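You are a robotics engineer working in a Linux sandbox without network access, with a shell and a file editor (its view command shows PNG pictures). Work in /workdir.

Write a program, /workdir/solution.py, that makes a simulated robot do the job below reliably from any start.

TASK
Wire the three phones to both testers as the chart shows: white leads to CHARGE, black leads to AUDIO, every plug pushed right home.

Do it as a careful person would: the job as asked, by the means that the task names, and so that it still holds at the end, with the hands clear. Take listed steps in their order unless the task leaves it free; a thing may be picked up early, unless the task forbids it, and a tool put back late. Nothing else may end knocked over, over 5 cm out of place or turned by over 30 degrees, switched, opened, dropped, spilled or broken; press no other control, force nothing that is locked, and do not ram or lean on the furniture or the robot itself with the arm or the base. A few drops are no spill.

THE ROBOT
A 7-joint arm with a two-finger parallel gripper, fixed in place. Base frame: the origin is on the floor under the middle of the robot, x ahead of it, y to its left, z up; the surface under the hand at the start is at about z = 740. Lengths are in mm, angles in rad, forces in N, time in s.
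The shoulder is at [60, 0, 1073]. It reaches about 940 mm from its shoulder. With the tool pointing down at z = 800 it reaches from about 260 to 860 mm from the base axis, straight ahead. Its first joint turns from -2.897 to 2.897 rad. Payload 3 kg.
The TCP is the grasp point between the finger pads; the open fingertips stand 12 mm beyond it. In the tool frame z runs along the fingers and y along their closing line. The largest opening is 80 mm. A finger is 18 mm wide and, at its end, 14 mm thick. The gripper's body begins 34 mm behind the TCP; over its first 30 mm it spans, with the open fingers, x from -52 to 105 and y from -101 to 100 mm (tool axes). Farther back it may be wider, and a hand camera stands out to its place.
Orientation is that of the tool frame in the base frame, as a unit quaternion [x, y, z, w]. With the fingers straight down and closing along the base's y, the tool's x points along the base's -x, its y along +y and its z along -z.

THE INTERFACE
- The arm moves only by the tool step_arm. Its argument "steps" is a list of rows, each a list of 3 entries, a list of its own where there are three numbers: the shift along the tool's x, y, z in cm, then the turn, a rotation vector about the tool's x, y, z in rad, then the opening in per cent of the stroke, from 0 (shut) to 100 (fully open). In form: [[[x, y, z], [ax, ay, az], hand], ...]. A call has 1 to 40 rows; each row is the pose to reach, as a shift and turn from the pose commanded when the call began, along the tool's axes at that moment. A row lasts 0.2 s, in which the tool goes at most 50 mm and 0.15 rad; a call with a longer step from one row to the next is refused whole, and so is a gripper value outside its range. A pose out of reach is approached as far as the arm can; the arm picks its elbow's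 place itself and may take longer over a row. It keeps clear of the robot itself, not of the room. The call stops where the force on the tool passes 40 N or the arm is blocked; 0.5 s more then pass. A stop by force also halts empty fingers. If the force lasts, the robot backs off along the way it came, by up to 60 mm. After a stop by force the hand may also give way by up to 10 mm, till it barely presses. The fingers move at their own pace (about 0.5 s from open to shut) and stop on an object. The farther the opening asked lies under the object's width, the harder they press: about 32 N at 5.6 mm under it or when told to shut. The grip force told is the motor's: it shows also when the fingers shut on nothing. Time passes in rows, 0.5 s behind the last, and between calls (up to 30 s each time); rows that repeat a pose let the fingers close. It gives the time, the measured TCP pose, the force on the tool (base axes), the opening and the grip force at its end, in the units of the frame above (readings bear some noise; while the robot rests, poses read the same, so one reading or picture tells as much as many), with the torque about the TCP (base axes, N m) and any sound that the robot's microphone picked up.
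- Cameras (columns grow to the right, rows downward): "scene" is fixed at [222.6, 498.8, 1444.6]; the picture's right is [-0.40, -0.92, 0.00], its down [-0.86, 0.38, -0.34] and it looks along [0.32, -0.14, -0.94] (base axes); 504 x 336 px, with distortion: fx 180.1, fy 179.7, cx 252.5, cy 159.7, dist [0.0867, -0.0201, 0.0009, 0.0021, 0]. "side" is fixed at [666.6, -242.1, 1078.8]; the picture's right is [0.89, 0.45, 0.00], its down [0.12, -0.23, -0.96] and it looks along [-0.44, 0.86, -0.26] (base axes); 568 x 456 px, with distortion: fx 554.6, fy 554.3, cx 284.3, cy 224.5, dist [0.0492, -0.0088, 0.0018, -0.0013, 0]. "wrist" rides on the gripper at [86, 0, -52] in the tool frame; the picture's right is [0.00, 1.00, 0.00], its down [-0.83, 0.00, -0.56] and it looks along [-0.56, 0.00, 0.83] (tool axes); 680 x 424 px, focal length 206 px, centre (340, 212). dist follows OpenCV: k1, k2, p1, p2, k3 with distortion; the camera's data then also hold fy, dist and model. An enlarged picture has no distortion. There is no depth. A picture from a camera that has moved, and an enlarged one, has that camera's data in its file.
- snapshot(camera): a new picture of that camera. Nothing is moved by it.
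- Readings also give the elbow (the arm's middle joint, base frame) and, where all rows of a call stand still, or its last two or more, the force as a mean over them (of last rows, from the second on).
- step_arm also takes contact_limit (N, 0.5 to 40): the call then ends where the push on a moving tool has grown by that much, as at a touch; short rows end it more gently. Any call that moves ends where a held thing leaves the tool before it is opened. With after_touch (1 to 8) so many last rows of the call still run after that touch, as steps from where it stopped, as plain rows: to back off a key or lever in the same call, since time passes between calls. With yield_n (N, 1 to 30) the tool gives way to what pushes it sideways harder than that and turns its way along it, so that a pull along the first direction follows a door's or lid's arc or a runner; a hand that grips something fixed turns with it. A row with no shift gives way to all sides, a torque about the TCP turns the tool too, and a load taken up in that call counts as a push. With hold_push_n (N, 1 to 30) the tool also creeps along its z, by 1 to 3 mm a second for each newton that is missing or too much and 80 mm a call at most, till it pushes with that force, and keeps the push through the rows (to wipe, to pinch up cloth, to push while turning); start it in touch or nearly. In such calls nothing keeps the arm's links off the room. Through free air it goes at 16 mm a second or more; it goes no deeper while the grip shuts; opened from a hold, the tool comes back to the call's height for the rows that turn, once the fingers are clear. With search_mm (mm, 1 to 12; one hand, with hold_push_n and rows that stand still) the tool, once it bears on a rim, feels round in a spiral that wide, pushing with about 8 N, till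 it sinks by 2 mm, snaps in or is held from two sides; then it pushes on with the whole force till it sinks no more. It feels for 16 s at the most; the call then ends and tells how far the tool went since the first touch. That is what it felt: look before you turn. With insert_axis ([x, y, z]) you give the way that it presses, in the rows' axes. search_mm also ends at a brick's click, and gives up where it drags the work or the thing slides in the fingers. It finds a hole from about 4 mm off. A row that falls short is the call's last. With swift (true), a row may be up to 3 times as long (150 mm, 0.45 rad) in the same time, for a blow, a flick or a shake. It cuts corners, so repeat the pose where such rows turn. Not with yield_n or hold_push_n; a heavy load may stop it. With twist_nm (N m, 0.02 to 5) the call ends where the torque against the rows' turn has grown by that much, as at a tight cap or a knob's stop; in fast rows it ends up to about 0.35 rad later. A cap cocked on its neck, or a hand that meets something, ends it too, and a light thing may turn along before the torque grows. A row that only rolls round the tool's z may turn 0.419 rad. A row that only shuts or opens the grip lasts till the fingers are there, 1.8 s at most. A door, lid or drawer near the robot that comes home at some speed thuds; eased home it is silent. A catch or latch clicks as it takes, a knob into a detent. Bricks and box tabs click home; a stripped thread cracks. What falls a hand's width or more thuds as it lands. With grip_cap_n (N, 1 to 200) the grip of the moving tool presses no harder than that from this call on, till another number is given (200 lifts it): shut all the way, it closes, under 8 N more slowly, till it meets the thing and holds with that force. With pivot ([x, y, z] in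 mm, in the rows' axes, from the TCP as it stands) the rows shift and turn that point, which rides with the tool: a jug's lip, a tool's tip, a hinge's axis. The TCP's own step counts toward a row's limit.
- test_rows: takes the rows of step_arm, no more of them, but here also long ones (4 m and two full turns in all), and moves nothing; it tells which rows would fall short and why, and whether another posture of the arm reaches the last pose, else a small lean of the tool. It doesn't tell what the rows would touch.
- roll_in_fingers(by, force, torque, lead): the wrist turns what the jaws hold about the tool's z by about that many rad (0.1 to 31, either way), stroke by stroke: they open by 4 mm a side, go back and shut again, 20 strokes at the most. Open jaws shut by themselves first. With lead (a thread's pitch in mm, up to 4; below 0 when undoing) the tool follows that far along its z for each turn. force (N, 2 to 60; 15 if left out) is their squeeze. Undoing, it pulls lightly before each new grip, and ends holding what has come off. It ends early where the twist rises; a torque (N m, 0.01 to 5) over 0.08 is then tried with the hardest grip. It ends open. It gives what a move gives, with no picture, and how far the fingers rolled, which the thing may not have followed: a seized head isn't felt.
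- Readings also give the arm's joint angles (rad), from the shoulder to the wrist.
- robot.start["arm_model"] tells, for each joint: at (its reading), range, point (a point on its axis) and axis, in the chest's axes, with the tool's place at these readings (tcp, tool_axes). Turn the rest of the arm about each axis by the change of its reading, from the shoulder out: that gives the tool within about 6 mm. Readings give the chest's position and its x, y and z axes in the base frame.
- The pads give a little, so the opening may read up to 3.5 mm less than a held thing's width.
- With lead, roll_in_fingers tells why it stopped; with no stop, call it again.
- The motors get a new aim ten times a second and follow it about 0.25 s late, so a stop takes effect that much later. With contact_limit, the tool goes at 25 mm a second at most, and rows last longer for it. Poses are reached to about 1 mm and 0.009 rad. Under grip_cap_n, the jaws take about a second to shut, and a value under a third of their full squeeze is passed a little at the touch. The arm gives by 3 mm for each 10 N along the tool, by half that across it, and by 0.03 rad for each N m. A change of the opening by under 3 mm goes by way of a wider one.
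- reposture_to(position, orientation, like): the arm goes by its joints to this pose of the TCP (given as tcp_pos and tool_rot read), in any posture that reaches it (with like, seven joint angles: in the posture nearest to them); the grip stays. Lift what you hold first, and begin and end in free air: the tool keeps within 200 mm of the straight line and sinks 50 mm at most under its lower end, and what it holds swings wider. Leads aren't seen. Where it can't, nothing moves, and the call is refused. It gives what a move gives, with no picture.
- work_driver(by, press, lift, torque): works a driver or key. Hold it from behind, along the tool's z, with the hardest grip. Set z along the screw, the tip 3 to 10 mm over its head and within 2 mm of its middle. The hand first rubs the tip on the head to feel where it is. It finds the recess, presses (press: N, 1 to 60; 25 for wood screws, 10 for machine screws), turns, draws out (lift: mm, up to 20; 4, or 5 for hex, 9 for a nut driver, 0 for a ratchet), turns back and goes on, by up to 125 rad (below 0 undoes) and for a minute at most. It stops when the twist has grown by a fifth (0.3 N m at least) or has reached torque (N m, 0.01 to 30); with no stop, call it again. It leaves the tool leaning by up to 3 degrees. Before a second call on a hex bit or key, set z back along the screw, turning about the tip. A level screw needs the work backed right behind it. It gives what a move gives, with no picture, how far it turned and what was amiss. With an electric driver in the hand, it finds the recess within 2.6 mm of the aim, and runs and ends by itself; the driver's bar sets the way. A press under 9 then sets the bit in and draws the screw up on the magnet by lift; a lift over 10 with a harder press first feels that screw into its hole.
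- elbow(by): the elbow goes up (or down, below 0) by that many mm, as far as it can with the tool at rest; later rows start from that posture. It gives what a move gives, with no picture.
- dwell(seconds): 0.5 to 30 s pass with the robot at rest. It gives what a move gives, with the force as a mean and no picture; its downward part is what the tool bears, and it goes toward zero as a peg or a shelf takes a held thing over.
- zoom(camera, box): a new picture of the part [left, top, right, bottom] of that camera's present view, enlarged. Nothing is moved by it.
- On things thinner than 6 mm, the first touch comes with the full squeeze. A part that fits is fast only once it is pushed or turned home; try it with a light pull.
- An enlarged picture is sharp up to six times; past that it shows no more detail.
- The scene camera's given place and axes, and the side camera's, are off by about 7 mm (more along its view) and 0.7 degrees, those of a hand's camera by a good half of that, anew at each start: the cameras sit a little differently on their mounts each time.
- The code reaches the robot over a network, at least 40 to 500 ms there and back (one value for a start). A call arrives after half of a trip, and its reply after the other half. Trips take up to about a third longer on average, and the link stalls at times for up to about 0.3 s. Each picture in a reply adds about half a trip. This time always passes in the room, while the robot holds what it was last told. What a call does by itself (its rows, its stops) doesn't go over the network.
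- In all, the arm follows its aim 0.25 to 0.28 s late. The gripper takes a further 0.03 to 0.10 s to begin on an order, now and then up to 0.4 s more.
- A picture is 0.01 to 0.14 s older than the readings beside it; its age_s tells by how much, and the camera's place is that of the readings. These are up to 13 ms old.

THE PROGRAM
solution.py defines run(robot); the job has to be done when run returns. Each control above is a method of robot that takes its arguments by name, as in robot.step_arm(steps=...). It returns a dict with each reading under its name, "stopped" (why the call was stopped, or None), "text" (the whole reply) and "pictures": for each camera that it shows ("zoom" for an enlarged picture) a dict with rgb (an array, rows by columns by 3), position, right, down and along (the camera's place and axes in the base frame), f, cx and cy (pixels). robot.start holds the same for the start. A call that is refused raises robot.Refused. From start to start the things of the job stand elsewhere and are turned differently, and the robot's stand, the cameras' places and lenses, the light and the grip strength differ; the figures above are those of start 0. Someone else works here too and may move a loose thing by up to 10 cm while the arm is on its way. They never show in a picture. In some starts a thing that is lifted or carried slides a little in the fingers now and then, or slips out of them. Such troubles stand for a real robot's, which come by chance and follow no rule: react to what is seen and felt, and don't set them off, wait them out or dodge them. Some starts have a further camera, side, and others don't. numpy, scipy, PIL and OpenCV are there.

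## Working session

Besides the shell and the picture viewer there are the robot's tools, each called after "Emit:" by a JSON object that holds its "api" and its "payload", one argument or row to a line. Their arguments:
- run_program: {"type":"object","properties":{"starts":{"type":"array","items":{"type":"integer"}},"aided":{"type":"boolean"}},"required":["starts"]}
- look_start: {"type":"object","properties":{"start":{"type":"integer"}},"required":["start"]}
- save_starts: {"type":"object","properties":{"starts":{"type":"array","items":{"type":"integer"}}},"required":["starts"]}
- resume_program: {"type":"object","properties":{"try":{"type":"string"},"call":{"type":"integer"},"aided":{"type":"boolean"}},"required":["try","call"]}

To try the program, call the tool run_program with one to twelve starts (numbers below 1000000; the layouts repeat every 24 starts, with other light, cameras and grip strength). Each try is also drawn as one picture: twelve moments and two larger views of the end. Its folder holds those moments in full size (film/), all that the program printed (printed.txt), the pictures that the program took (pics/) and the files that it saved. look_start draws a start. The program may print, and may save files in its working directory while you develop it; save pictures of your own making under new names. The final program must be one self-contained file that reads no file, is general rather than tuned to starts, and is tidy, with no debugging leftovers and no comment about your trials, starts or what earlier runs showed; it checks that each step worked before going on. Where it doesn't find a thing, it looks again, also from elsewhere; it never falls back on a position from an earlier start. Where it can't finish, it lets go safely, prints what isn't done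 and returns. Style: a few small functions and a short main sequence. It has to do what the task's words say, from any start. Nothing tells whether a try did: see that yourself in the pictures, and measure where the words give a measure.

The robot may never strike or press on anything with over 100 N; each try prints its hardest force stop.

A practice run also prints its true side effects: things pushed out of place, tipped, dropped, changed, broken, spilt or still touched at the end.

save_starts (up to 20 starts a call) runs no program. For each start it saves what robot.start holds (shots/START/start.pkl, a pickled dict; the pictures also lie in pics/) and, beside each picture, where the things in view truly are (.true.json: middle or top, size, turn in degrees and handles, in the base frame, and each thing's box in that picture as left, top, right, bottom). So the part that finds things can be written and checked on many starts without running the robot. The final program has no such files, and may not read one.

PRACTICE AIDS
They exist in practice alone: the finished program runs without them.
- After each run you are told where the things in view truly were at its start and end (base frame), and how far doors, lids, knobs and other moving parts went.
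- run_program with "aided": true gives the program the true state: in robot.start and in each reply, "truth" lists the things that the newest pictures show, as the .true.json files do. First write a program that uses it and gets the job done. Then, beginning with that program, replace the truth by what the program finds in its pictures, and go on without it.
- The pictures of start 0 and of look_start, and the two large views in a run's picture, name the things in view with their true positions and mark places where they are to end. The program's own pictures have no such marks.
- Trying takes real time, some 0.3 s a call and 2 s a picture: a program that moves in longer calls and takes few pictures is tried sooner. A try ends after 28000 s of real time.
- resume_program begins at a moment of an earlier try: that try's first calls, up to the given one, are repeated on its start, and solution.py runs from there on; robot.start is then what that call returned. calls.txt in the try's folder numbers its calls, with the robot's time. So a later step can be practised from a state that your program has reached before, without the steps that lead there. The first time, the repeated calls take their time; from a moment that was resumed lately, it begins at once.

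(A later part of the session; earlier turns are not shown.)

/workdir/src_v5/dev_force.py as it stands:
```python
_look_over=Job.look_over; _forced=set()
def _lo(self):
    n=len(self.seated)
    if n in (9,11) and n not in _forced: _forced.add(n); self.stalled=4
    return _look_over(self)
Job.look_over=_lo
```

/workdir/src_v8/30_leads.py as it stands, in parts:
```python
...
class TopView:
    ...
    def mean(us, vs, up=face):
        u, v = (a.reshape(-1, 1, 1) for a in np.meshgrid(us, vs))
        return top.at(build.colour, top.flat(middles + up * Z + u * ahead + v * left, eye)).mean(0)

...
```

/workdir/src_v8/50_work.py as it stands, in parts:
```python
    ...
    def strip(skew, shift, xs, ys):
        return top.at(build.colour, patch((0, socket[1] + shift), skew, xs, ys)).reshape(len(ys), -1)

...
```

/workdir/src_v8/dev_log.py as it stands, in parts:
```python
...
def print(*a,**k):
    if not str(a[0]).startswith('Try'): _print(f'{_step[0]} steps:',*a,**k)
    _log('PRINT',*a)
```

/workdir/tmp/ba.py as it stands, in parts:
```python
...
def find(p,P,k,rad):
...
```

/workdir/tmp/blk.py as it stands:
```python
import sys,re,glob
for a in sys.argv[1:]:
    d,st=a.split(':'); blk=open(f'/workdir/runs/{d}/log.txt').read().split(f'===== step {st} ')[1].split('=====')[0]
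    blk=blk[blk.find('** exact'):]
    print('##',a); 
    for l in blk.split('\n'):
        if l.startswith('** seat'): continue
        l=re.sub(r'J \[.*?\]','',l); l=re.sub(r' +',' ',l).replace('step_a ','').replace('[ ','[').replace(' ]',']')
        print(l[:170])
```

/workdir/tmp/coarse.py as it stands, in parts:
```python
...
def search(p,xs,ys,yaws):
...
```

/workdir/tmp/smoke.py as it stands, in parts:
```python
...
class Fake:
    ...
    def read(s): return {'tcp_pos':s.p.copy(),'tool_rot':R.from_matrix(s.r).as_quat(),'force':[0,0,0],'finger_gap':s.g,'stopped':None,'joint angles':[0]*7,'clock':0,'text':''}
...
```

View /tmp/a.png

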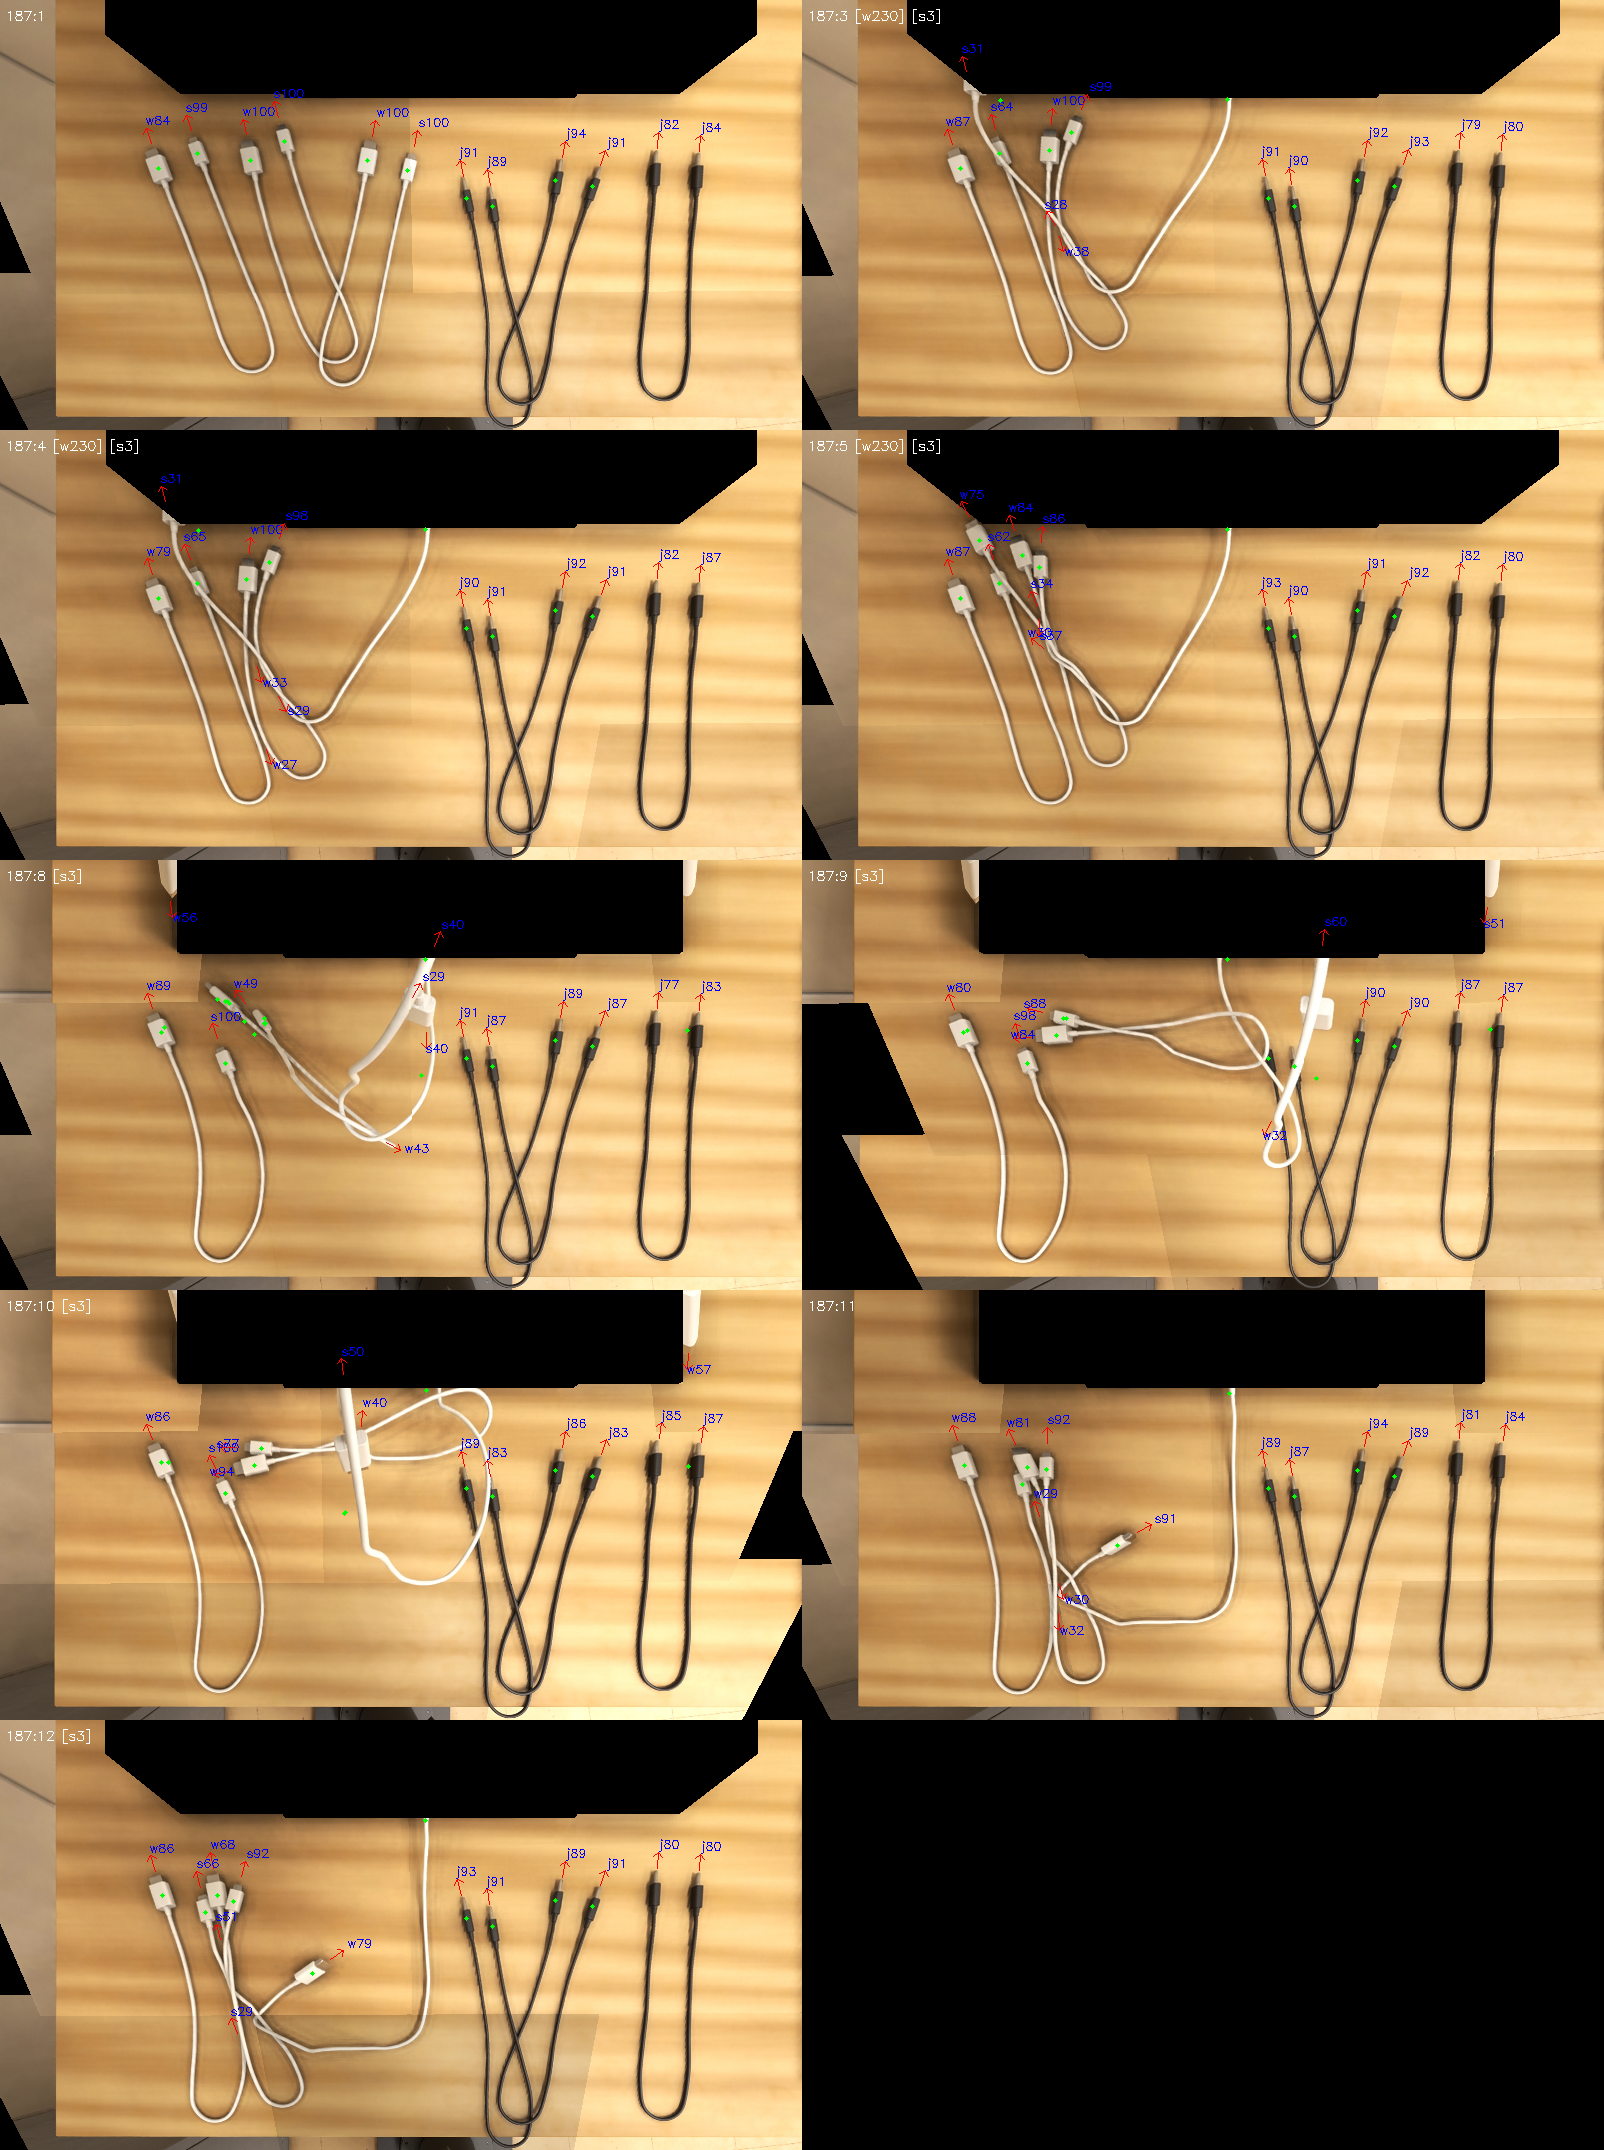

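```bash
cd /workdir/tmp; python blk.py 024_start165:1 024_start166:7 | cut -c1-200
```

```text
## 024_start165:1
** exact 0.8s j(-51,-4,8|97) [-50.6 -4.4] z 5.1 p 0 TRUE black front [-51.4 -4.4] z4.0 h8 tilt90
** hold 0.2s SQUARE [-64. -6. 13.] h8 lean 0.0 skew 0.00 w8.0 entry [0. 0.] clutter 0
30 t54 n4 pos [-65.4 -7.1 65.] h8 F [1.1 -0.2 0.6] gap 0.1 
31 t57 n8 contact=8 pos [-63.9 -7.1 22.4] h8 F [-0. -0.3 0.] gap 0.1 
32 t58 n3 pos [-63.9 -7.1 22.5] h8 F [-0.2 -0.2 -0.] gap 15.1 
33 t60 n3 pos [-65.4 -6.6 23.4] h8 F [0.1 0.1 -0.3] gap 15.1 
34 t62 n6 contact=3 pos [-65.2 -6.2 14.8] h8 F [0.5 0.8 -0.3] gap 15.1 
35 t62 n1 pos [-65.2 -6.2 14.9] h8 F [0. -0.1 -0.1] gap 15.1 
36 t65 n6 grip_ca=6.0 pos [-65.2 -6.2 14.9] h8 F [-0. -0.2 -0.3] gap 7.5 
37 t66 n3 grip_ca=200.0 pos [-65.2 -6.2 14.9] h8 F [0.1 0.2 -0.1] gap 7.5 
** gripped gap 7.5 above 1.4 TRUE black front [-51.4 -4.4] z4.0 h8 tilt90
39 t68 n3 pos [-64.7 -6.1 24.2] h8 F [0.3 -0.3 -0.4] gap 7.5 
40 t74 n14 contact=8 pos [-60.9 62.6 64.6] h0 F [0.8 0.4 -0.6] gap 7.5 
41 t77 n6 contact=6 pos [-34.5 62.4 45.7] h0 F [0.1 0.1 0.5] gap 7.5 
42 t78 n3 pos [-34.6 62.6 45.9] h0 F [0. 0. -0.3] gap 7.5 
** ready: [j62] front at [-20. 0.6 -0.] TRUE black front [-20.3 62.4] z35.0 h0 tilt90
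44 t81 n13 contact=5 pos [-20.2 62.5 45.7] h0 F [0.1 -0.6 -0.3] gap 7.5 touch 
45 t84 n10 contact=16.0 pos [-8.6 62.5 45.4] h0 F [-13.2 -2.6 1.1] gap 6.7 
46 t85 n1 pos [-8.6 62.3 45.3] h0 F [-6.7 -1.1 -0.5] gap 6.7 
47 t86 n1 pos [-8.6 62.3 45.3] h0 F [-2.8 -1.4 -1.5] gap 6.7 
48 t94 n4 hold_pu=10 search_=4.0 insert_=[-1. -0. 0.] pos [-8.7 62.1 47.] h0 F [-8. -0.4 0.1] gap 6.7 STOP stopped in row 4: it sank and bears again, or is held from two 
 TEXT mean force: [-5.39, -5.97, 0.09] | the tool went since the first touch: [0.5, -0.4, 1.7] | stopped in row 4: it sank and bears again, or is held from two sides; the
49 t95 n6 contact=8.0 pos [-8.6 62.3 45.8] h1 F [-1.6 -0.9 -0.4] gap 6.7 touch 
50 t96 n1 pos [-8.7 61.6 46.3] h1 F [-1.8 0.1 -0.9] gap 6.7 
51 t97 n1 pos [-8.6 61.7 46.4] h1 F [-0.9 0.4 -0.3] gap 6.7 
52 t104 n4 hold_pu=10 search_=5.0 insert_=[-1. -0. 0.] pos [-8.6 62.6 47.4] h0 F [-8. -0.4 0.1] gap 6.7 STOP stopped in row 4: it sank and bears again, or is held from tw
 TEXT mean force: [-5.35, -5.96, 0.08] | the tool went since the first touch: [0.2, -0.1, 1.4] | stopped in row 4: it sank and bears again, or is held from two sides; the
53 t106 n6 contact=12.0 pos [-8.7 62.6 46.5] h0 F [0.4 0.1 0.3] gap 6.7 touch 
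54 t107 n1 pos [-8.7 62.6 46.5] h0 F [-0.6 -0.2 -0.4] gap 6.7 
55 t108 n1 pos [-9.5 62.2 47.4] h0 F [0.5 -0.5 -0.7] gap 6.7 
56 t115 n4 hold_pu=10 search_=6.0 insert_=[-1. -0. 0.] pos [-8.4 61.8 46.9] h1 F [-8. -0.7 0.7] gap 6.7 STOP stopped in row 4: it sank and bears again, or is held from tw
 TEXT mean force: [-5.17, -6.13, 0.71] | the tool went since the first touch: [0.6, -0.5, 0.2] | stopped in row 4: it sank and bears again, or is held from two sides; the
57 t117 n6 contact=16.0 pos [-8.5 63. 46.8] h1 F [-1.2 -0.2 -0.2] gap 6.7 touch 
58 t118 n1 pos [-8.5 62.4 46.9] h1 F [-2.6 0.3 0.1] gap 6.7 
** pushed False False [5.4 0.3 0.]
59 t120 n9 pos [-41.5 61.1 49.3] h1 F [-0.2 1.2 -0.1] gap 6.7 
60 t122 n4 contact=6 pos [-37.1 61.7 46.4] h1 F [0.8 -0.3 -0.6] gap 6.7 
61 t123 n3 pos [-37.2 61.8 46.6] h1 F [0.2 -0.2 -0.1] gap 6.7 
62 t125 n3 pos [-36.1 61.9 45.8] h0 F [-0.2 -0.3 0.] gap 6.7 
63 t126 n3 pos [-36.8 61.3 44.8] h0 F [-0. -0. -0.] gap 6.7 
** ready: [j62] front at [-20.1 -0.6 -0.2] TRUE black front [-30.2 61.] z34.0 h0 tilt101
65 t129 n14 contact=5 pos [-20.4 62.1 44.9] h0 F [-1.8 0.4 -0.8] gap 6.7 touch 
66 t132 n9 contact=14.2 pos [-12.9 62.3 43.1] h0 F [0. 0. -1.4] gap 6.7 touch 
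67 t133 n1 pos [-13.3 61.7 43.9] h0 F [-0.7 -0.1 -2.5] gap 6.7 
68 t134 n1 pos [-14. 61.9 43.8] h0 F [1.2 -1.5 -2.9] gap 6.7 
69 t142 n4 hold_pu=10 search_=4.0 insert_=[-1. 0. 0.2] pos [-12.5 61.5 48.8] h0 F [-7.5 0.6 -0.9] gap 6.7 STOP stopped in row 4: it sank and bears again, or is held from 
 TEXT mean force: [-5.74, -4.88, -0.88] | the tool went since the first touch: [0.8, 0.0, 5.5] | stopped in row 4: it sank and bears again, or is held from two sides; the
70 t143 n6 contact=8.5 pos [-11. 62.3 47.7] h0 F [-0.2 -0.5 0.] gap 6.7 touch 
71 t144 n1 pos [-11.3 61.4 47.9] h0 F [0.4 0.6 -0.9] gap 6.7 
72 t145 n1 pos [-11.9 61.4 48.1] h0 F [1.3 1.8 0.1] gap 6.7 
73 t162 n4 hold_pu=10 search_=5.0 insert_=[-1. -0. 0.2] pos [-10.6 61.6 46.9] h1 F [-7.8 1.4 0.3] gap 6.7 
 TEXT mean force: [-6.52, -4.56, 0.3] | the tool went since the first touch: [0.0, 0.0, -1.0]
74 t164 n6 contact=12.2 pos [-10.5 61.8 46.2] h1 F [-1.9 0.9 0.1] gap 6.7 touch 
75 t165 n1 pos [-10.5 61.8 46.2] h1 F [-1.6 0.2 -0.5] gap 6.7 
76 t166 n1 pos [-10.5 61.8 46.2] h1 F [-0.6 0.7 -0.5] gap 6.7 
77 t174 n4 hold_pu=10 search_=6.0 insert_=[-1. -0. 0.2] pos [-10.3 61.7 47.] h2 F [-7.9 1.5 0.8] gap 6.7 STOP stopped in row 4: it sank and bears again, or is held from t
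 TEXT mean force: [-6.64, -4.53, 0.78] | the tool went since the first touch: [0.5, -0.2, 0.8] | stopped in row 4: it sank and bears again, or is held from two sides; the
78 t175 n6 contact=16.1 pos [-10.3 62.4 47.] h2 F [-2.3 -0.9 -0.2] gap 6.7 touch 
79 t176 n1 pos [-10.4 61.5 46.6] h2 F [-2.3 0.1 0.] gap 6.7 
** pushed False False [5.6 -0.6 0.5]
80 t179 n9 pos [-43.6 61.3 50.1] h2 F [0.2 0.1 0.8] gap 6.7 
** set_aside j(-28,62,0|0)
81 t180 n2 pos [-43.3 63. 60.] h2 F [0.6 0.1 0.] gap 6.7 
82 t190 n15 contact=8 pos [-89.5 -73.3 38.7] h-45 F [-0. 0.3 -0.1] gap 6.7 
83 t191 n1 contact=3 pos [-89.9 -73.1 38.4] h-45 F [0.1 -0.1 -0.2] gap 6.7 
!! carry: the lead is caught, or has slipped out
!! set_aside: the lead is caught, or has slipped out
!! plug_in: the lead is caught, or has slipped out
PRINT Trying again: the lead is caught, or has slipped out
84 t192 n3 pos [-89.9 -73. 38.3] h-45 F [-0. -0. -0.2] gap 10.5 
85 t193 n3 pos [-94. -73.7 52.6] h-45 F [-0.1 0.1 -0.4] gap 10.5 
86 t194 n1 grip_ca=200.0 pos [-93.9 -73.6 52.5] h-45 F [0.1 0. -0.2] gap 34.7 
87 t202 n17 contact=6 pos [-94.5 -73.7 218.7] h-45 F [0.4 -0.3 -1.1] gap 34.7 

## 024_start166:7
** exact 0.8s j(-64,-137,-23|90) [-64. -137.4] z 5.0 p 0 TRUE black front [-63.3 -137.7] z4.0 h-23 tilt90
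** hold 0.4s SQUARE [-77. -132. 14.] h-23 lean 0.0 skew 0.00 w8.0 entry [0. 0.] clutter 0
248 t445 n5 pos [-77.8 -131.6 64.9] h-23 F [-1.1 -0.1 -0.2] gap 0.0 
249 t448 n8 contact=8 pos [-77.8 -131.9 23.1] h-23 F [0.1 -0.2 0.3] gap 0.0 
250 t449 n3 pos [-77.9 -131.9 23.1] h-23 F [0.1 0. -0.1] gap 15.2 
251 t451 n3 pos [-77.3 -132.4 23.2] h-23 F [-0.1 0.4 -0.1] gap 15.2 
252 t452 n6 contact=3 pos [-76.6 -131.9 14.4] h-23 F [0.2 -0.6 -0.9] gap 15.2 
253 t453 n1 pos [-76.7 -131.8 14.4] h-23 F [0.2 -0.1 -0.1] gap 15.2 
254 t456 n6 grip_ca=6.0 pos [-76.7 -131.8 14.4] h-23 F [-0.1 0. -0.1] gap 7.6 
255 t457 n3 grip_ca=200.0 pos [-76.6 -131.9 14.4] h-23 F [0.4 0.1 0.1] gap 7.6 
** gripped gap 7.6 above 0.9 TRUE black front [-64. -137.] z4.0 h-23 tilt90
257 t458 n2 pos [-76.6 -131.6 24.5] h-23 F [-0.1 -0.4 -0.3] gap 7.6 
258 t463 n14 contact=8 pos [-58. -110.7 63.7] h-0 F [0.4 0.3 -0.5] gap 7.6 
259 t466 n6 contact=6 pos [-34.1 -110.4 45.9] h-0 F [-0.2 0.2 -0.5] gap 7.6 
260 t467 n3 pos [-34. -110.2 46.1] h-0 F [0.2 0.1 -0.4] gap 7.6 
261 t468 n3 pos [-33.3 -109.5 45.1] h-0 F [0.2 0. -0.4] gap 7.6 
** ready: [j-110] front at [-19.6 0.5 -0.3] TRUE black front [-19.5 -109.8] z35.0 h-0 tilt90
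263 t471 n13 contact=5 pos [-19.1 -109.9 45.] h-0 F [-0.7 -0.4 -0.2] gap 7.6 touch 
264 t474 n10 contact=15.3 pos [-7.9 -109.7 44.3] h-0 F [-9.2 -0.6 0.2] gap 7.8 
265 t475 n1 pos [-7.8 -109.6 44.3] h-0 F [-8.9 0.1 1.7] gap 7.8 
266 t476 n1 pos [-7.8 -109.6 44.3] h-0 F [-4.5 0.1 -1.2] gap 7.8 
267 t482 n4 hold_pu=10 search_=4.0 insert_=[-1. -0. 0.] pos [-7.8 -109.2 46.7] h-0 F [-7.6 -0.7 0.6] gap 7.8 STOP stopped in row 4: it sank and bears again, or is held fr
 TEXT mean force: [-5.91, 4.89, 0.6] | the tool went since the first touch: [0.4, 0.3, 2.5] | stopped in row 4: it sank and bears again, or is held from two sides; the co
268 t484 n6 contact=8.4 pos [-7.7 -109.3 46.2] h-0 F [-0.6 0.2 -0.5] gap 7.6 touch 
269 t485 n1 pos [-7.8 -109.3 46.8] h-0 F [-0.3 -0.1 -0.9] gap 7.6 
270 t486 n1 pos [-8.3 -109.3 46.7] h-0 F [2.1 -1.4 -1.6] gap 7.6 
271 t503 n4 hold_pu=10 search_=5.0 insert_=[-1. -0. 0.] pos [-7.9 -110.1 46.8] h-0 F [-7.5 0.4 -0.2] gap 6.8 
 TEXT mean force: [-5.01, 5.6, -0.17] | the tool went since the first touch: [-0.6, -0.6, 0.4]
272 t504 n6 contact=12.5 pos [-7.9 -110.1 47.] h-0 F [-2.4 -2.4 -1.2] gap 6.8 touch 
273 t505 n1 pos [-7.9 -110.1 47.] h-0 F [-2. -3.4 -1.6] gap 6.8 
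274 t506 n1 pos [-8.5 -110.1 47.3] h-0 F [0.1 -4.8 -1.8] gap 6.8 
275 t523 n4 hold_pu=10 search_=6.0 insert_=[-1. -0. 0.] pos [-7.7 -111.8 47.4] h1 F [-7.9 -1.3 -0.6] gap 6.8 
 TEXT mean force: [-6.47, 4.69, -0.59] | the tool went since the first touch: [-1.4, -1.4, 0.2]
276 t525 n6 contact=16.1 pos [-7.9 -112. 46.8] h1 F [-2.7 -0.1 -0.1] gap 6.8 touch 
277 t526 n1 pos [-7.9 -112. 46.8] h1 F [-2.8 0.4 0.2] gap 6.8 
** pushed False False [5.4 -0.7 0.9]
278 t529 n9 pos [-40.9 -112.4 48.5] h1 F [-0.4 0.3 -0.4] gap 6.8 
279 t530 n4 contact=6 pos [-35.4 -110.6 44.5] h1 F [-0.5 -0.9 -0.1] gap 6.8 
280 t532 n3 pos [-35.5 -110.5 44.6] h1 F [0.2 0.1 -0.4] gap 6.8 
281 t533 n3 pos [-35.5 -110. 44.8] h-0 F [-0.1 -0. 0.3] gap 6.8 
** ready: [j-110] front at [-19.8 0. 0.2] TRUE black front [-26.6 -109.8] z34.0 h-0 tilt103
283 t536 n13 contact=5 pos [-21.7 -110.3 44.9] h-0 F [-2.1 0.4 0.9] gap 6.8 touch 
284 t537 n10 contact=13.9 pos [-21.5 -110.2 44.9] h-0 F [-2.5 0.5 -0.2] gap 6.8 touch 
285 t538 n1 pos [-21.6 -110.3 44.9] h-0 F [-2.1 0.3 -0.2] gap 6.8 
286 t539 n1 pos [-21.7 -110.3 44.9] h-0 F [-0.8 0.8 0.1] gap 6.8 
287 t543 n4 hold_pu=10 search_=4.0 insert_=[-1. 0. 0.2] pos [-14.7 -109.8 42.4] h-0 F [-6.4 -0. -0.3] gap 6.8 STOP stopped in row 4: it sank and bears again, or is held f
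 TEXT mean force: [-4.57, 4.51, -0.29] | the tool went since the first touch: [4.8, -4.3, -2.4] | stopped in row 4: it sank and bears again, or is held from two sides; th
288 t545 n6 contact=9.6 pos [-14.5 -109.9 42.5] h-0 F [-1.1 0.3 0.3] gap 6.8 touch 
289 t546 n1 pos [-14.5 -109.9 42.5] h-0 F [-0.4 0. -0.] gap 6.8 
290 t547 n1 pos [-14.5 -109.9 42.5] h-0 F [-0.1 0. 0.8] gap 6.8 
291 t564 n4 hold_pu=10 search_=5.0 insert_=[-1. 0. 0.2] pos [-11.3 -110.1 49.2] h0 F [-7.6 -0. -0.4] gap 6.8 
 TEXT mean force: [-5.35, 5.33, -0.4] | the tool went since the first touch: [2.3, -2.3, 6.5]
292 t566 n6 contact=12.4 pos [-10. -110.1 48.2] h0 F [-3. -1. -0.3] gap 6.8 touch 
293 t567 n1 pos [-9.9 -110. 49.4] h0 F [-3. -0.9 -1.1] gap 6.8 
294 t568 n1 pos [-9.9 -110. 49.5] h-0 F [-0.8 -2.6 -2.4] gap 6.8 
295 t585 n4 hold_pu=10 search_=6.0 insert_=[-1. 0. 0.2] pos [-9.7 -112. 49.5] h1 F [-7.8 -0.4 -0.6] gap 6.8 
 TEXT mean force: [-5.81, 5.26, -0.6] | the tool went since the first touch: [-1.3, -1.2, 0.5]
296 t587 n6 contact=16.2 pos [-9.7 -112. 48.5] h1 F [-2.7 0.3 -0.5] gap 6.8 touch 
297 t588 n1 pos [-9.7 -112. 48.4] h1 F [-1.2 -0.1 -1.1] gap 6.8 
** pushed False False [5.5 -0.9 2.9]
298 t590 n9 pos [-43.6 -112. 49.9] h1 F [0.2 0.5 -0.6] gap 6.8 
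** set_aside j(-28,-112,0|0)
299 t592 n2 pos [-43.2 -113.3 60.1] h1 F [-0.8 0.1 0.] gap 6.8 
300 t597 n9 contact=8 pos [-62.5 -81.6 30.] h11 F [0.5 0.5 0.5] gap 6.8 
301 t599 n5 contact=3 pos [-62.9 -80.7 21.6] h11 F [0.3 0.6 -0.1] gap 6.8 
** put down 1.2s [-63. -81. 22.]
!! plug_in: the plug did not go in
PRINT Trying again: the plug did not go in
302 t600 n3 pos [-63. -80.6 21.6] h11 F [-0.2 0. -0.1] gap 10.6 
303 t602 n3 pos [-67. -81.7 37.6] h11 F [-0.2 0.1 -0.9] gap 10.6 
304 t603 n1 grip_ca=200.0 pos [-66.9 -81.7 37.8] h11 F [0.2 -0.4 -0.2] gap 34.8 
305 t611 n19 contact=6 pos [-60.9 -95.7 222.7] h11 F [-0.6 0.1 0.4] gap 34.8 
306 t612 n1 grip_ca=200.0 pos [-60.9 -95.7 222.6] h11 F [0. 0.2 0.1] gap 69.7 
307 t619 n17 contact=10 pos [-69.6 -82. 56.7] h11 F [-0.3 -0.8 0.7] gap 69.7 
308 t627 n17 contact=6 pos [-69. -81.4 219.4] h11 F [-0.7 -0.4 -0.7] gap 69.7 
```

```bash
cd /workdir/tmp; cat gv.py; python gv.py 024_start165:1:grip 024_start165:1:held 024_start166:7:grip 024_start166:7:held 024_start175:2:grip 024_start175:2:held 024_start163:19:grip 024_start163:19:held 024_start165:12:grip 024_start165:12:held 024_start154:8:grip 024_start154:8:held
```

```text
import sys; sys.path.insert(0,'/workdir/tmp')
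from lib import *
ims=[]
for a in sys.argv[1:]:
    d,st,tag=a.split(':')[:3]; fs=sorted(glob.glob(f'/workdir/runs/{d}/v{int(st):02d}_*{tag}.pkl'))
    for f in fs[:int(a.split(':')[3]) if a.count(':')>2 else 1]:
        im=loadv(f).rgb.copy(); cv2.putText(im,a,(5,20),0,0.6,(255,0,255),2); ims.append(im)
tile(ims,3,'/tmp/a.png',0.7)
```

```bash
cd /workdir/runs; ls 024_start165 | grep -v pkl; sed -n 30,48p 024_start165/calls.txt | cut -c1-400; python - <<'EOF'
import re,glob,collections
for f in sorted(glob.glob('024_start*/log.txt')):
    L=open(f).read().split('\n'); out=[]
    for i,l in enumerate(L):
        if 'grip_ca=6.0' in l and i+4<len(L) and 'gripped' in L[i+2]:
            g=lambda s:(re.search(r'gap (\S+)',s) or [0,'?'])[1]
            out.append('/'.join(g(L[i+k]) for k in (0,1,3,4)))
    print(f[4:12],' '.join(out[:14]))
EOF
```

```text
calls.txt
film
film.png
log.txt
pics
printed.txt
solution.py
30 53.9 s step_arm
31 56.7 s step_arm
32 58.2 s step_arm
33 59.5 s step_arm
34 61.5 s step_arm
35 62.4 s step_arm
36 64.7 s step_arm
37 66.1 s step_arm
38 66.3 s zoom
39 67.7 s step_arm
40 74.3 s step_arm
41 76.6 s step_arm
42 77.9 s step_arm
43 78.1 s zoom
44 81.0 s step_arm
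45 84.2 s step_arm
46 85.2 s step_arm
47 86.1 s step_arm
48 93.6 s step_arm
start148 16.1/14.9/14.9/14.9 11.7/10.9/10.9/10.9 15.5/15.2/15.2/15.2 11.7/10.9/10.9/10.9 7.0/7.0/7.0/6.7 7.0/7.0/7.0/7.0 7.2/7.2/7.2/7.2 7.2/7.2/7.2/7.2 7.1/7.1/7.1/7.1 15.6/15.2/15.2/15.2 3.1/2.4/?/2.4 11.9/11.0/11.0/10.9 2.9/2.0/?/2.0 7.5/7.5/7.5/7.5
start151 7.2/7.2/7.2/7.2 7.2/7.2/7.2/7.2 15.6/15.0/15.0/15.0 11.8/11.2/11.2/11.1 15.8/15.1/15.1/15.1 11.5/10.8/10.8/10.8 11.2/11.1/11.1/11.1 15.6/14.8/14.8/14.8 7.5/7.5/7.5/7.4 7.2/7.2/7.2/7.2 5.6/4.2/?/4.2 7.4/7.4/7.4/7.4 7.5/7.5/7.5/7.5
start154 7.1/7.1/7.1/7.1 6.8/6.8/6.8/6.8 7.2/7.2/7.2/7.2 7.3/7.3/7.3/7.3 15.5/14.8/14.8/14.8 11.5/10.9/10.9/10.9 15.1/14.9/14.9/14.9 11.4/10.6/10.6/10.6 15.7/14.7/14.7/14.7 11.6/10.9/10.9/10.9 7.0/7.0/7.0/7.0 7.0/7.0/7.0/7.0
start156 11.4/10.8/10.8/10.8 15.6/14.8/14.8/14.8 15.7/15.4/15.4/15.4 11.4/11.0/11.0/11.0 7.2/7.2/7.2/7.2 7.5/7.5/7.5/7.5 7.2/7.2/7.2/7.2 8.1/8.1/8.1/8.1 7.1/7.1/7.1/7.1 7.3/7.3/7.3/7.3 3.3/2.6/?/2.6 16.5/15.2/15.2/15.2 12.0/11.2/11.2/11.2
start158 6.9/6.9/6.9/6.9 7.1/7.1/7.1/7.1 7.4/7.4/7.4/7.4 6.7/6.7/6.7/6.7 15.7/14.6/14.6/14.6 11.9/11.1/11.1/11.1 15.3/15.1/15.1/15.1 11.7/10.9/10.9/10.9 2.9/2.0/?/2.0 11.9/11.2/?/11.2 11.7/11.0/?/11.0 11.6/10.9/10.9/10.9 3.8/3.1/?/3.1 15.6/14.7/14.7/14.8
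start163 15.9/14.9/14.9/14.9 11.6/10.6/10.6/10.6 7.1/7.1/7.1/7.1 7.0/7.0/7.0/7.0 5.4/3.3/?/3.2 3.1/2.5/?/2.5 15.9/14.8/?/14.8 15.2/14.7/14.7/14.7 3.2/2.6/?/2.6 3.2/2.2/?/2.2 4.1/3.4/?/3.4 15.6/14.9/14.9/14.8 11.5/10.6/10.6/10.6 7.0/7.0/7.0/7.0
start165 7.5/7.5/7.5/7.5 7.3/7.3/7.3/7.3 6.7/6.7/6.7/6.7 7.4/6.4/6.4/6.4 6.8/6.8/6.8/6.8 11.3/11.0/11.0/11.0 15.5/14.9/14.9/14.9 15.6/14.6/14.6/14.6 11.1/10.7/10.7/10.7 15.6/14.6/14.6/14.6 11.1/10.9/10.9/10.9 7.4/7.0/6.9/6.9 7.2/7.2/7.2/7.2 7.6/6.8/6.8/6.8
start166 15.6/14.8/14.8/14.8 11.5/11.0/11.0/11.0 15.5/14.7/14.7/14.7 11.1/10.9/10.9/10.9 7.3/7.3/7.3/7.0 7.0/7.0/7.0/7.0 7.6/7.6/7.6/7.6 7.3/7.3/7.3/7.3 7.0/7.0/7.0/7.0 2.5/1.3/?/1.2 2.8/1.8/?/1.8 16.1/15.2/15.2/15.3 11.7/10.8/10.8/10.8 7.8/7.8/7.8/7.8
start175 7.5/7.5/7.5/7.5 7.7/7.7/7.7/7.7 15.8/14.9/14.9/14.9 11.6/10.8/10.8/10.8 15.7/14.8/14.8/14.8 11.5/10.9/10.9/10.9 11.6/11.0/11.0/11.0 15.5/14.8/14.8/14.8 5.2/3.4/?/3.0 2.7/1.7/?/1.7 6.7/6.7/6.7/6.7 2.9/2.1/?/2.1 7.6/7.6/7.6/7.6 3.2/2.4/?/2.4
start180 15.9/15.1/15.1/15.1 11.7/11.0/11.0/11.0 7.5/7.5/7.5/7.5 7.1/7.1/7.1/7.1 7.2/7.2/7.2/7.2 7.4/7.4/7.4/7.1 7.0/7.0/7.0/7.0 3.0/2.0/?/2.0 8.3/8.3/?/8.3 7.4/7.4/?/7.4 7.3/7.3/7.3/7.3 15.8/15.1/15.1/15.1 11.9/11.0/11.0/11.0 15.7/14.9/14.9/14.8
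start187 15.7/14.8/14.8/14.8 11.4/10.8/10.8/10.8 4.6/3.3/?/3.3 3.2/1.3/?/1.3 2.4/2.4/?/2.4 14.3/13.4/?/13.4 7.6/7.6/?/7.6 11.5/8.0/?/6.9 7.2/7.2/7.2/7.2 7.5/7.5/7.5/7.5 7.9/6.6/6.6/6.6 7.1/7.1/7.1/7.1 7.4/7.4/7.4/7.4 7.5/7.5/7.5/7.5
start190 15.8/14.8/14.8/14.8 11.6/11.0/11.0/11.0 15.6/15.1/15.1/15.1 11.6/11.2/11.2/11.2 7.0/7.0/7.0/7.0 7.1/7.1/7.1/7.1 2.9/1.6/?/1.5 7.0/7.0/7.0/7.0 7.3/7.3/7.3/7.3 2.9/2.2/?/2.2 15.5/14.9/14.9/14.9 11.2/10.8/10.8/10.8 7.8/7.8/7.8/7.8 2.4/2.4/?/2.4
```

```bash
cd /workdir/runs; cat > ../tmp/js.py <<'EOF'
import re,glob,sys,numpy as np
for run in sys.argv[1:]:
    rows=[]
    for f in sorted(glob.glob(f'/workdir/runs/{run}_start*/log.txt')):
        for b in open(f).read().split('===== step ')[1:]:
            m=re.search(r'\*\* gripped gap (\S+)\s+above (\S+)',b); r=re.search(r'\*\* ready: \[(\w)',b)
            e=re.search(r'\*\* exact.* z (\S+)',b)
            if m and r and r[1]=='j':
                seg=b[r.start():]; seg=seg[:seg.find('** pushed')+30]
                gi=b[:m.start()].strip().split('\n')[-1]; z=float(re.search(r'pos \[\s*\S+\s+\S+\s+(\S+?)\s*\]',gi)[1])
                pushes=[l for l in seg.split('\n') if 'step_a' in l]
                rows.append((float(m[1]),z,'search_' not in seg,'pushed True' in seg,float(e[1]),f.split('/')[3][9:]+':'+b.split()[0]))
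    g=np.array([r[:5] for r in rows],float)
    print(run,len(g),'first',g[:,2].mean().round(2),'ok',g[:,3].mean().round(2),'gap q',np.percentile(g[:,0],[5,25,50,75,95]),'z q',np.percentile(g[:,1],[5,25,50,75,95]))
    for lo,hi in((0,6.6),(6.6,6.9),(6.9,7.15),(7.15,7.45),(7.45,9)):
        k=(g[:,0]>=lo)&(g[:,0]<hi)
        if k.any(): print('   gap',lo,hi,k.sum(),g[k,2].mean().round(2),g[k,3].mean().round(2),'z',g[k,1].mean().round(1))
    print('  fails',[(r[5],r[0],r[1]) for r in rows if not r[3]])
EOF
python ../tmp/js.py 021 022 023 024
```

```text
021 74 first 0.78 ok 1.0 gap q [6.6   6.8   7.    7.1   7.605] z q [12.6   13.1   13.5   14.15  16.285]
   gap 0 6.6 2 1.0 1.0 z 13.4
   gap 6.6 6.9 21 0.81 1.0 z 14.4
   gap 6.9 7.15 38 0.76 1.0 z 13.6
   gap 7.15 7.45 7 0.71 1.0 z 13.3
   gap 7.45 9 6 0.83 1.0 z 14.3
  fails []
022 72 first 0.83 ok 1.0 gap q [6.6   6.8   6.9   7.    7.345] z q [12.755 13.2   13.8   14.125 15.735]
   gap 0 6.6 2 1.0 1.0 z 13.8
   gap 6.6 6.9 29 0.9 1.0 z 13.9
   gap 6.9 7.15 33 0.85 1.0 z 13.9
   gap 7.15 7.45 6 0.5 1.0 z 14.0
   gap 7.45 9 2 0.5 1.0 z 13.8
  fails []
023 75 first 0.79 ok 0.97 gap q [6.5  6.75 6.8  7.05 7.49] z q [12.8  13.3  13.6  14.35 16.93]
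   gap 0 6.6 5 0.8 1.0 z 14.2
   gap 6.6 6.9 33 0.76 0.97 z 13.9
   gap 6.9 7.15 26 0.81 0.96 z 14.1
   gap 7.15 7.45 7 0.86 1.0 z 13.7
   gap 7.45 9 4 0.75 1.0 z 15.2
  fails [('124:15', 6.8, 17.1), ('124:19', 7.1, 17.2)]
024 87 first 0.76 ok 0.8 gap q [6.7 7.  7.2 7.5 7.8] z q [12.93 13.4  13.9  14.4  15.81]
   gap 0 6.6 1 1.0 1.0 z 15.6
   gap 6.6 6.9 8 0.62 0.62 z 13.8
   gap 6.9 7.15 23 0.96 0.96 z 13.7
   gap 7.15 7.45 28 0.71 0.86 z 14.0
   gap 7.45 9 27 0.67 0.67 z 14.4
  fails [('163:19', 7.8, 13.2), ('163:20', 7.7, 14.7), ('165:1', 7.5, 14.9), ('165:2', 7.3, 16.1), ('165:3', 6.7, 13.4), ('165:12', 7.0, 13.5), ('165:14', 6.8, 14.0), ('165:15', 7.4, 14.3), ('165:16', 7.3, 14.5), ('165:17', 7.6, 16.9), ('165:18', 7.5, 18.6), ('165:19', 6.6, 15.0), ('165:20', 8.0, 16.7), ('166:7', 7.6, 14.4), ('175:2', 7.7, 13.9), ('175:21', 7.3, 15.1), ('175:26', 7.5, 13.7)]
```

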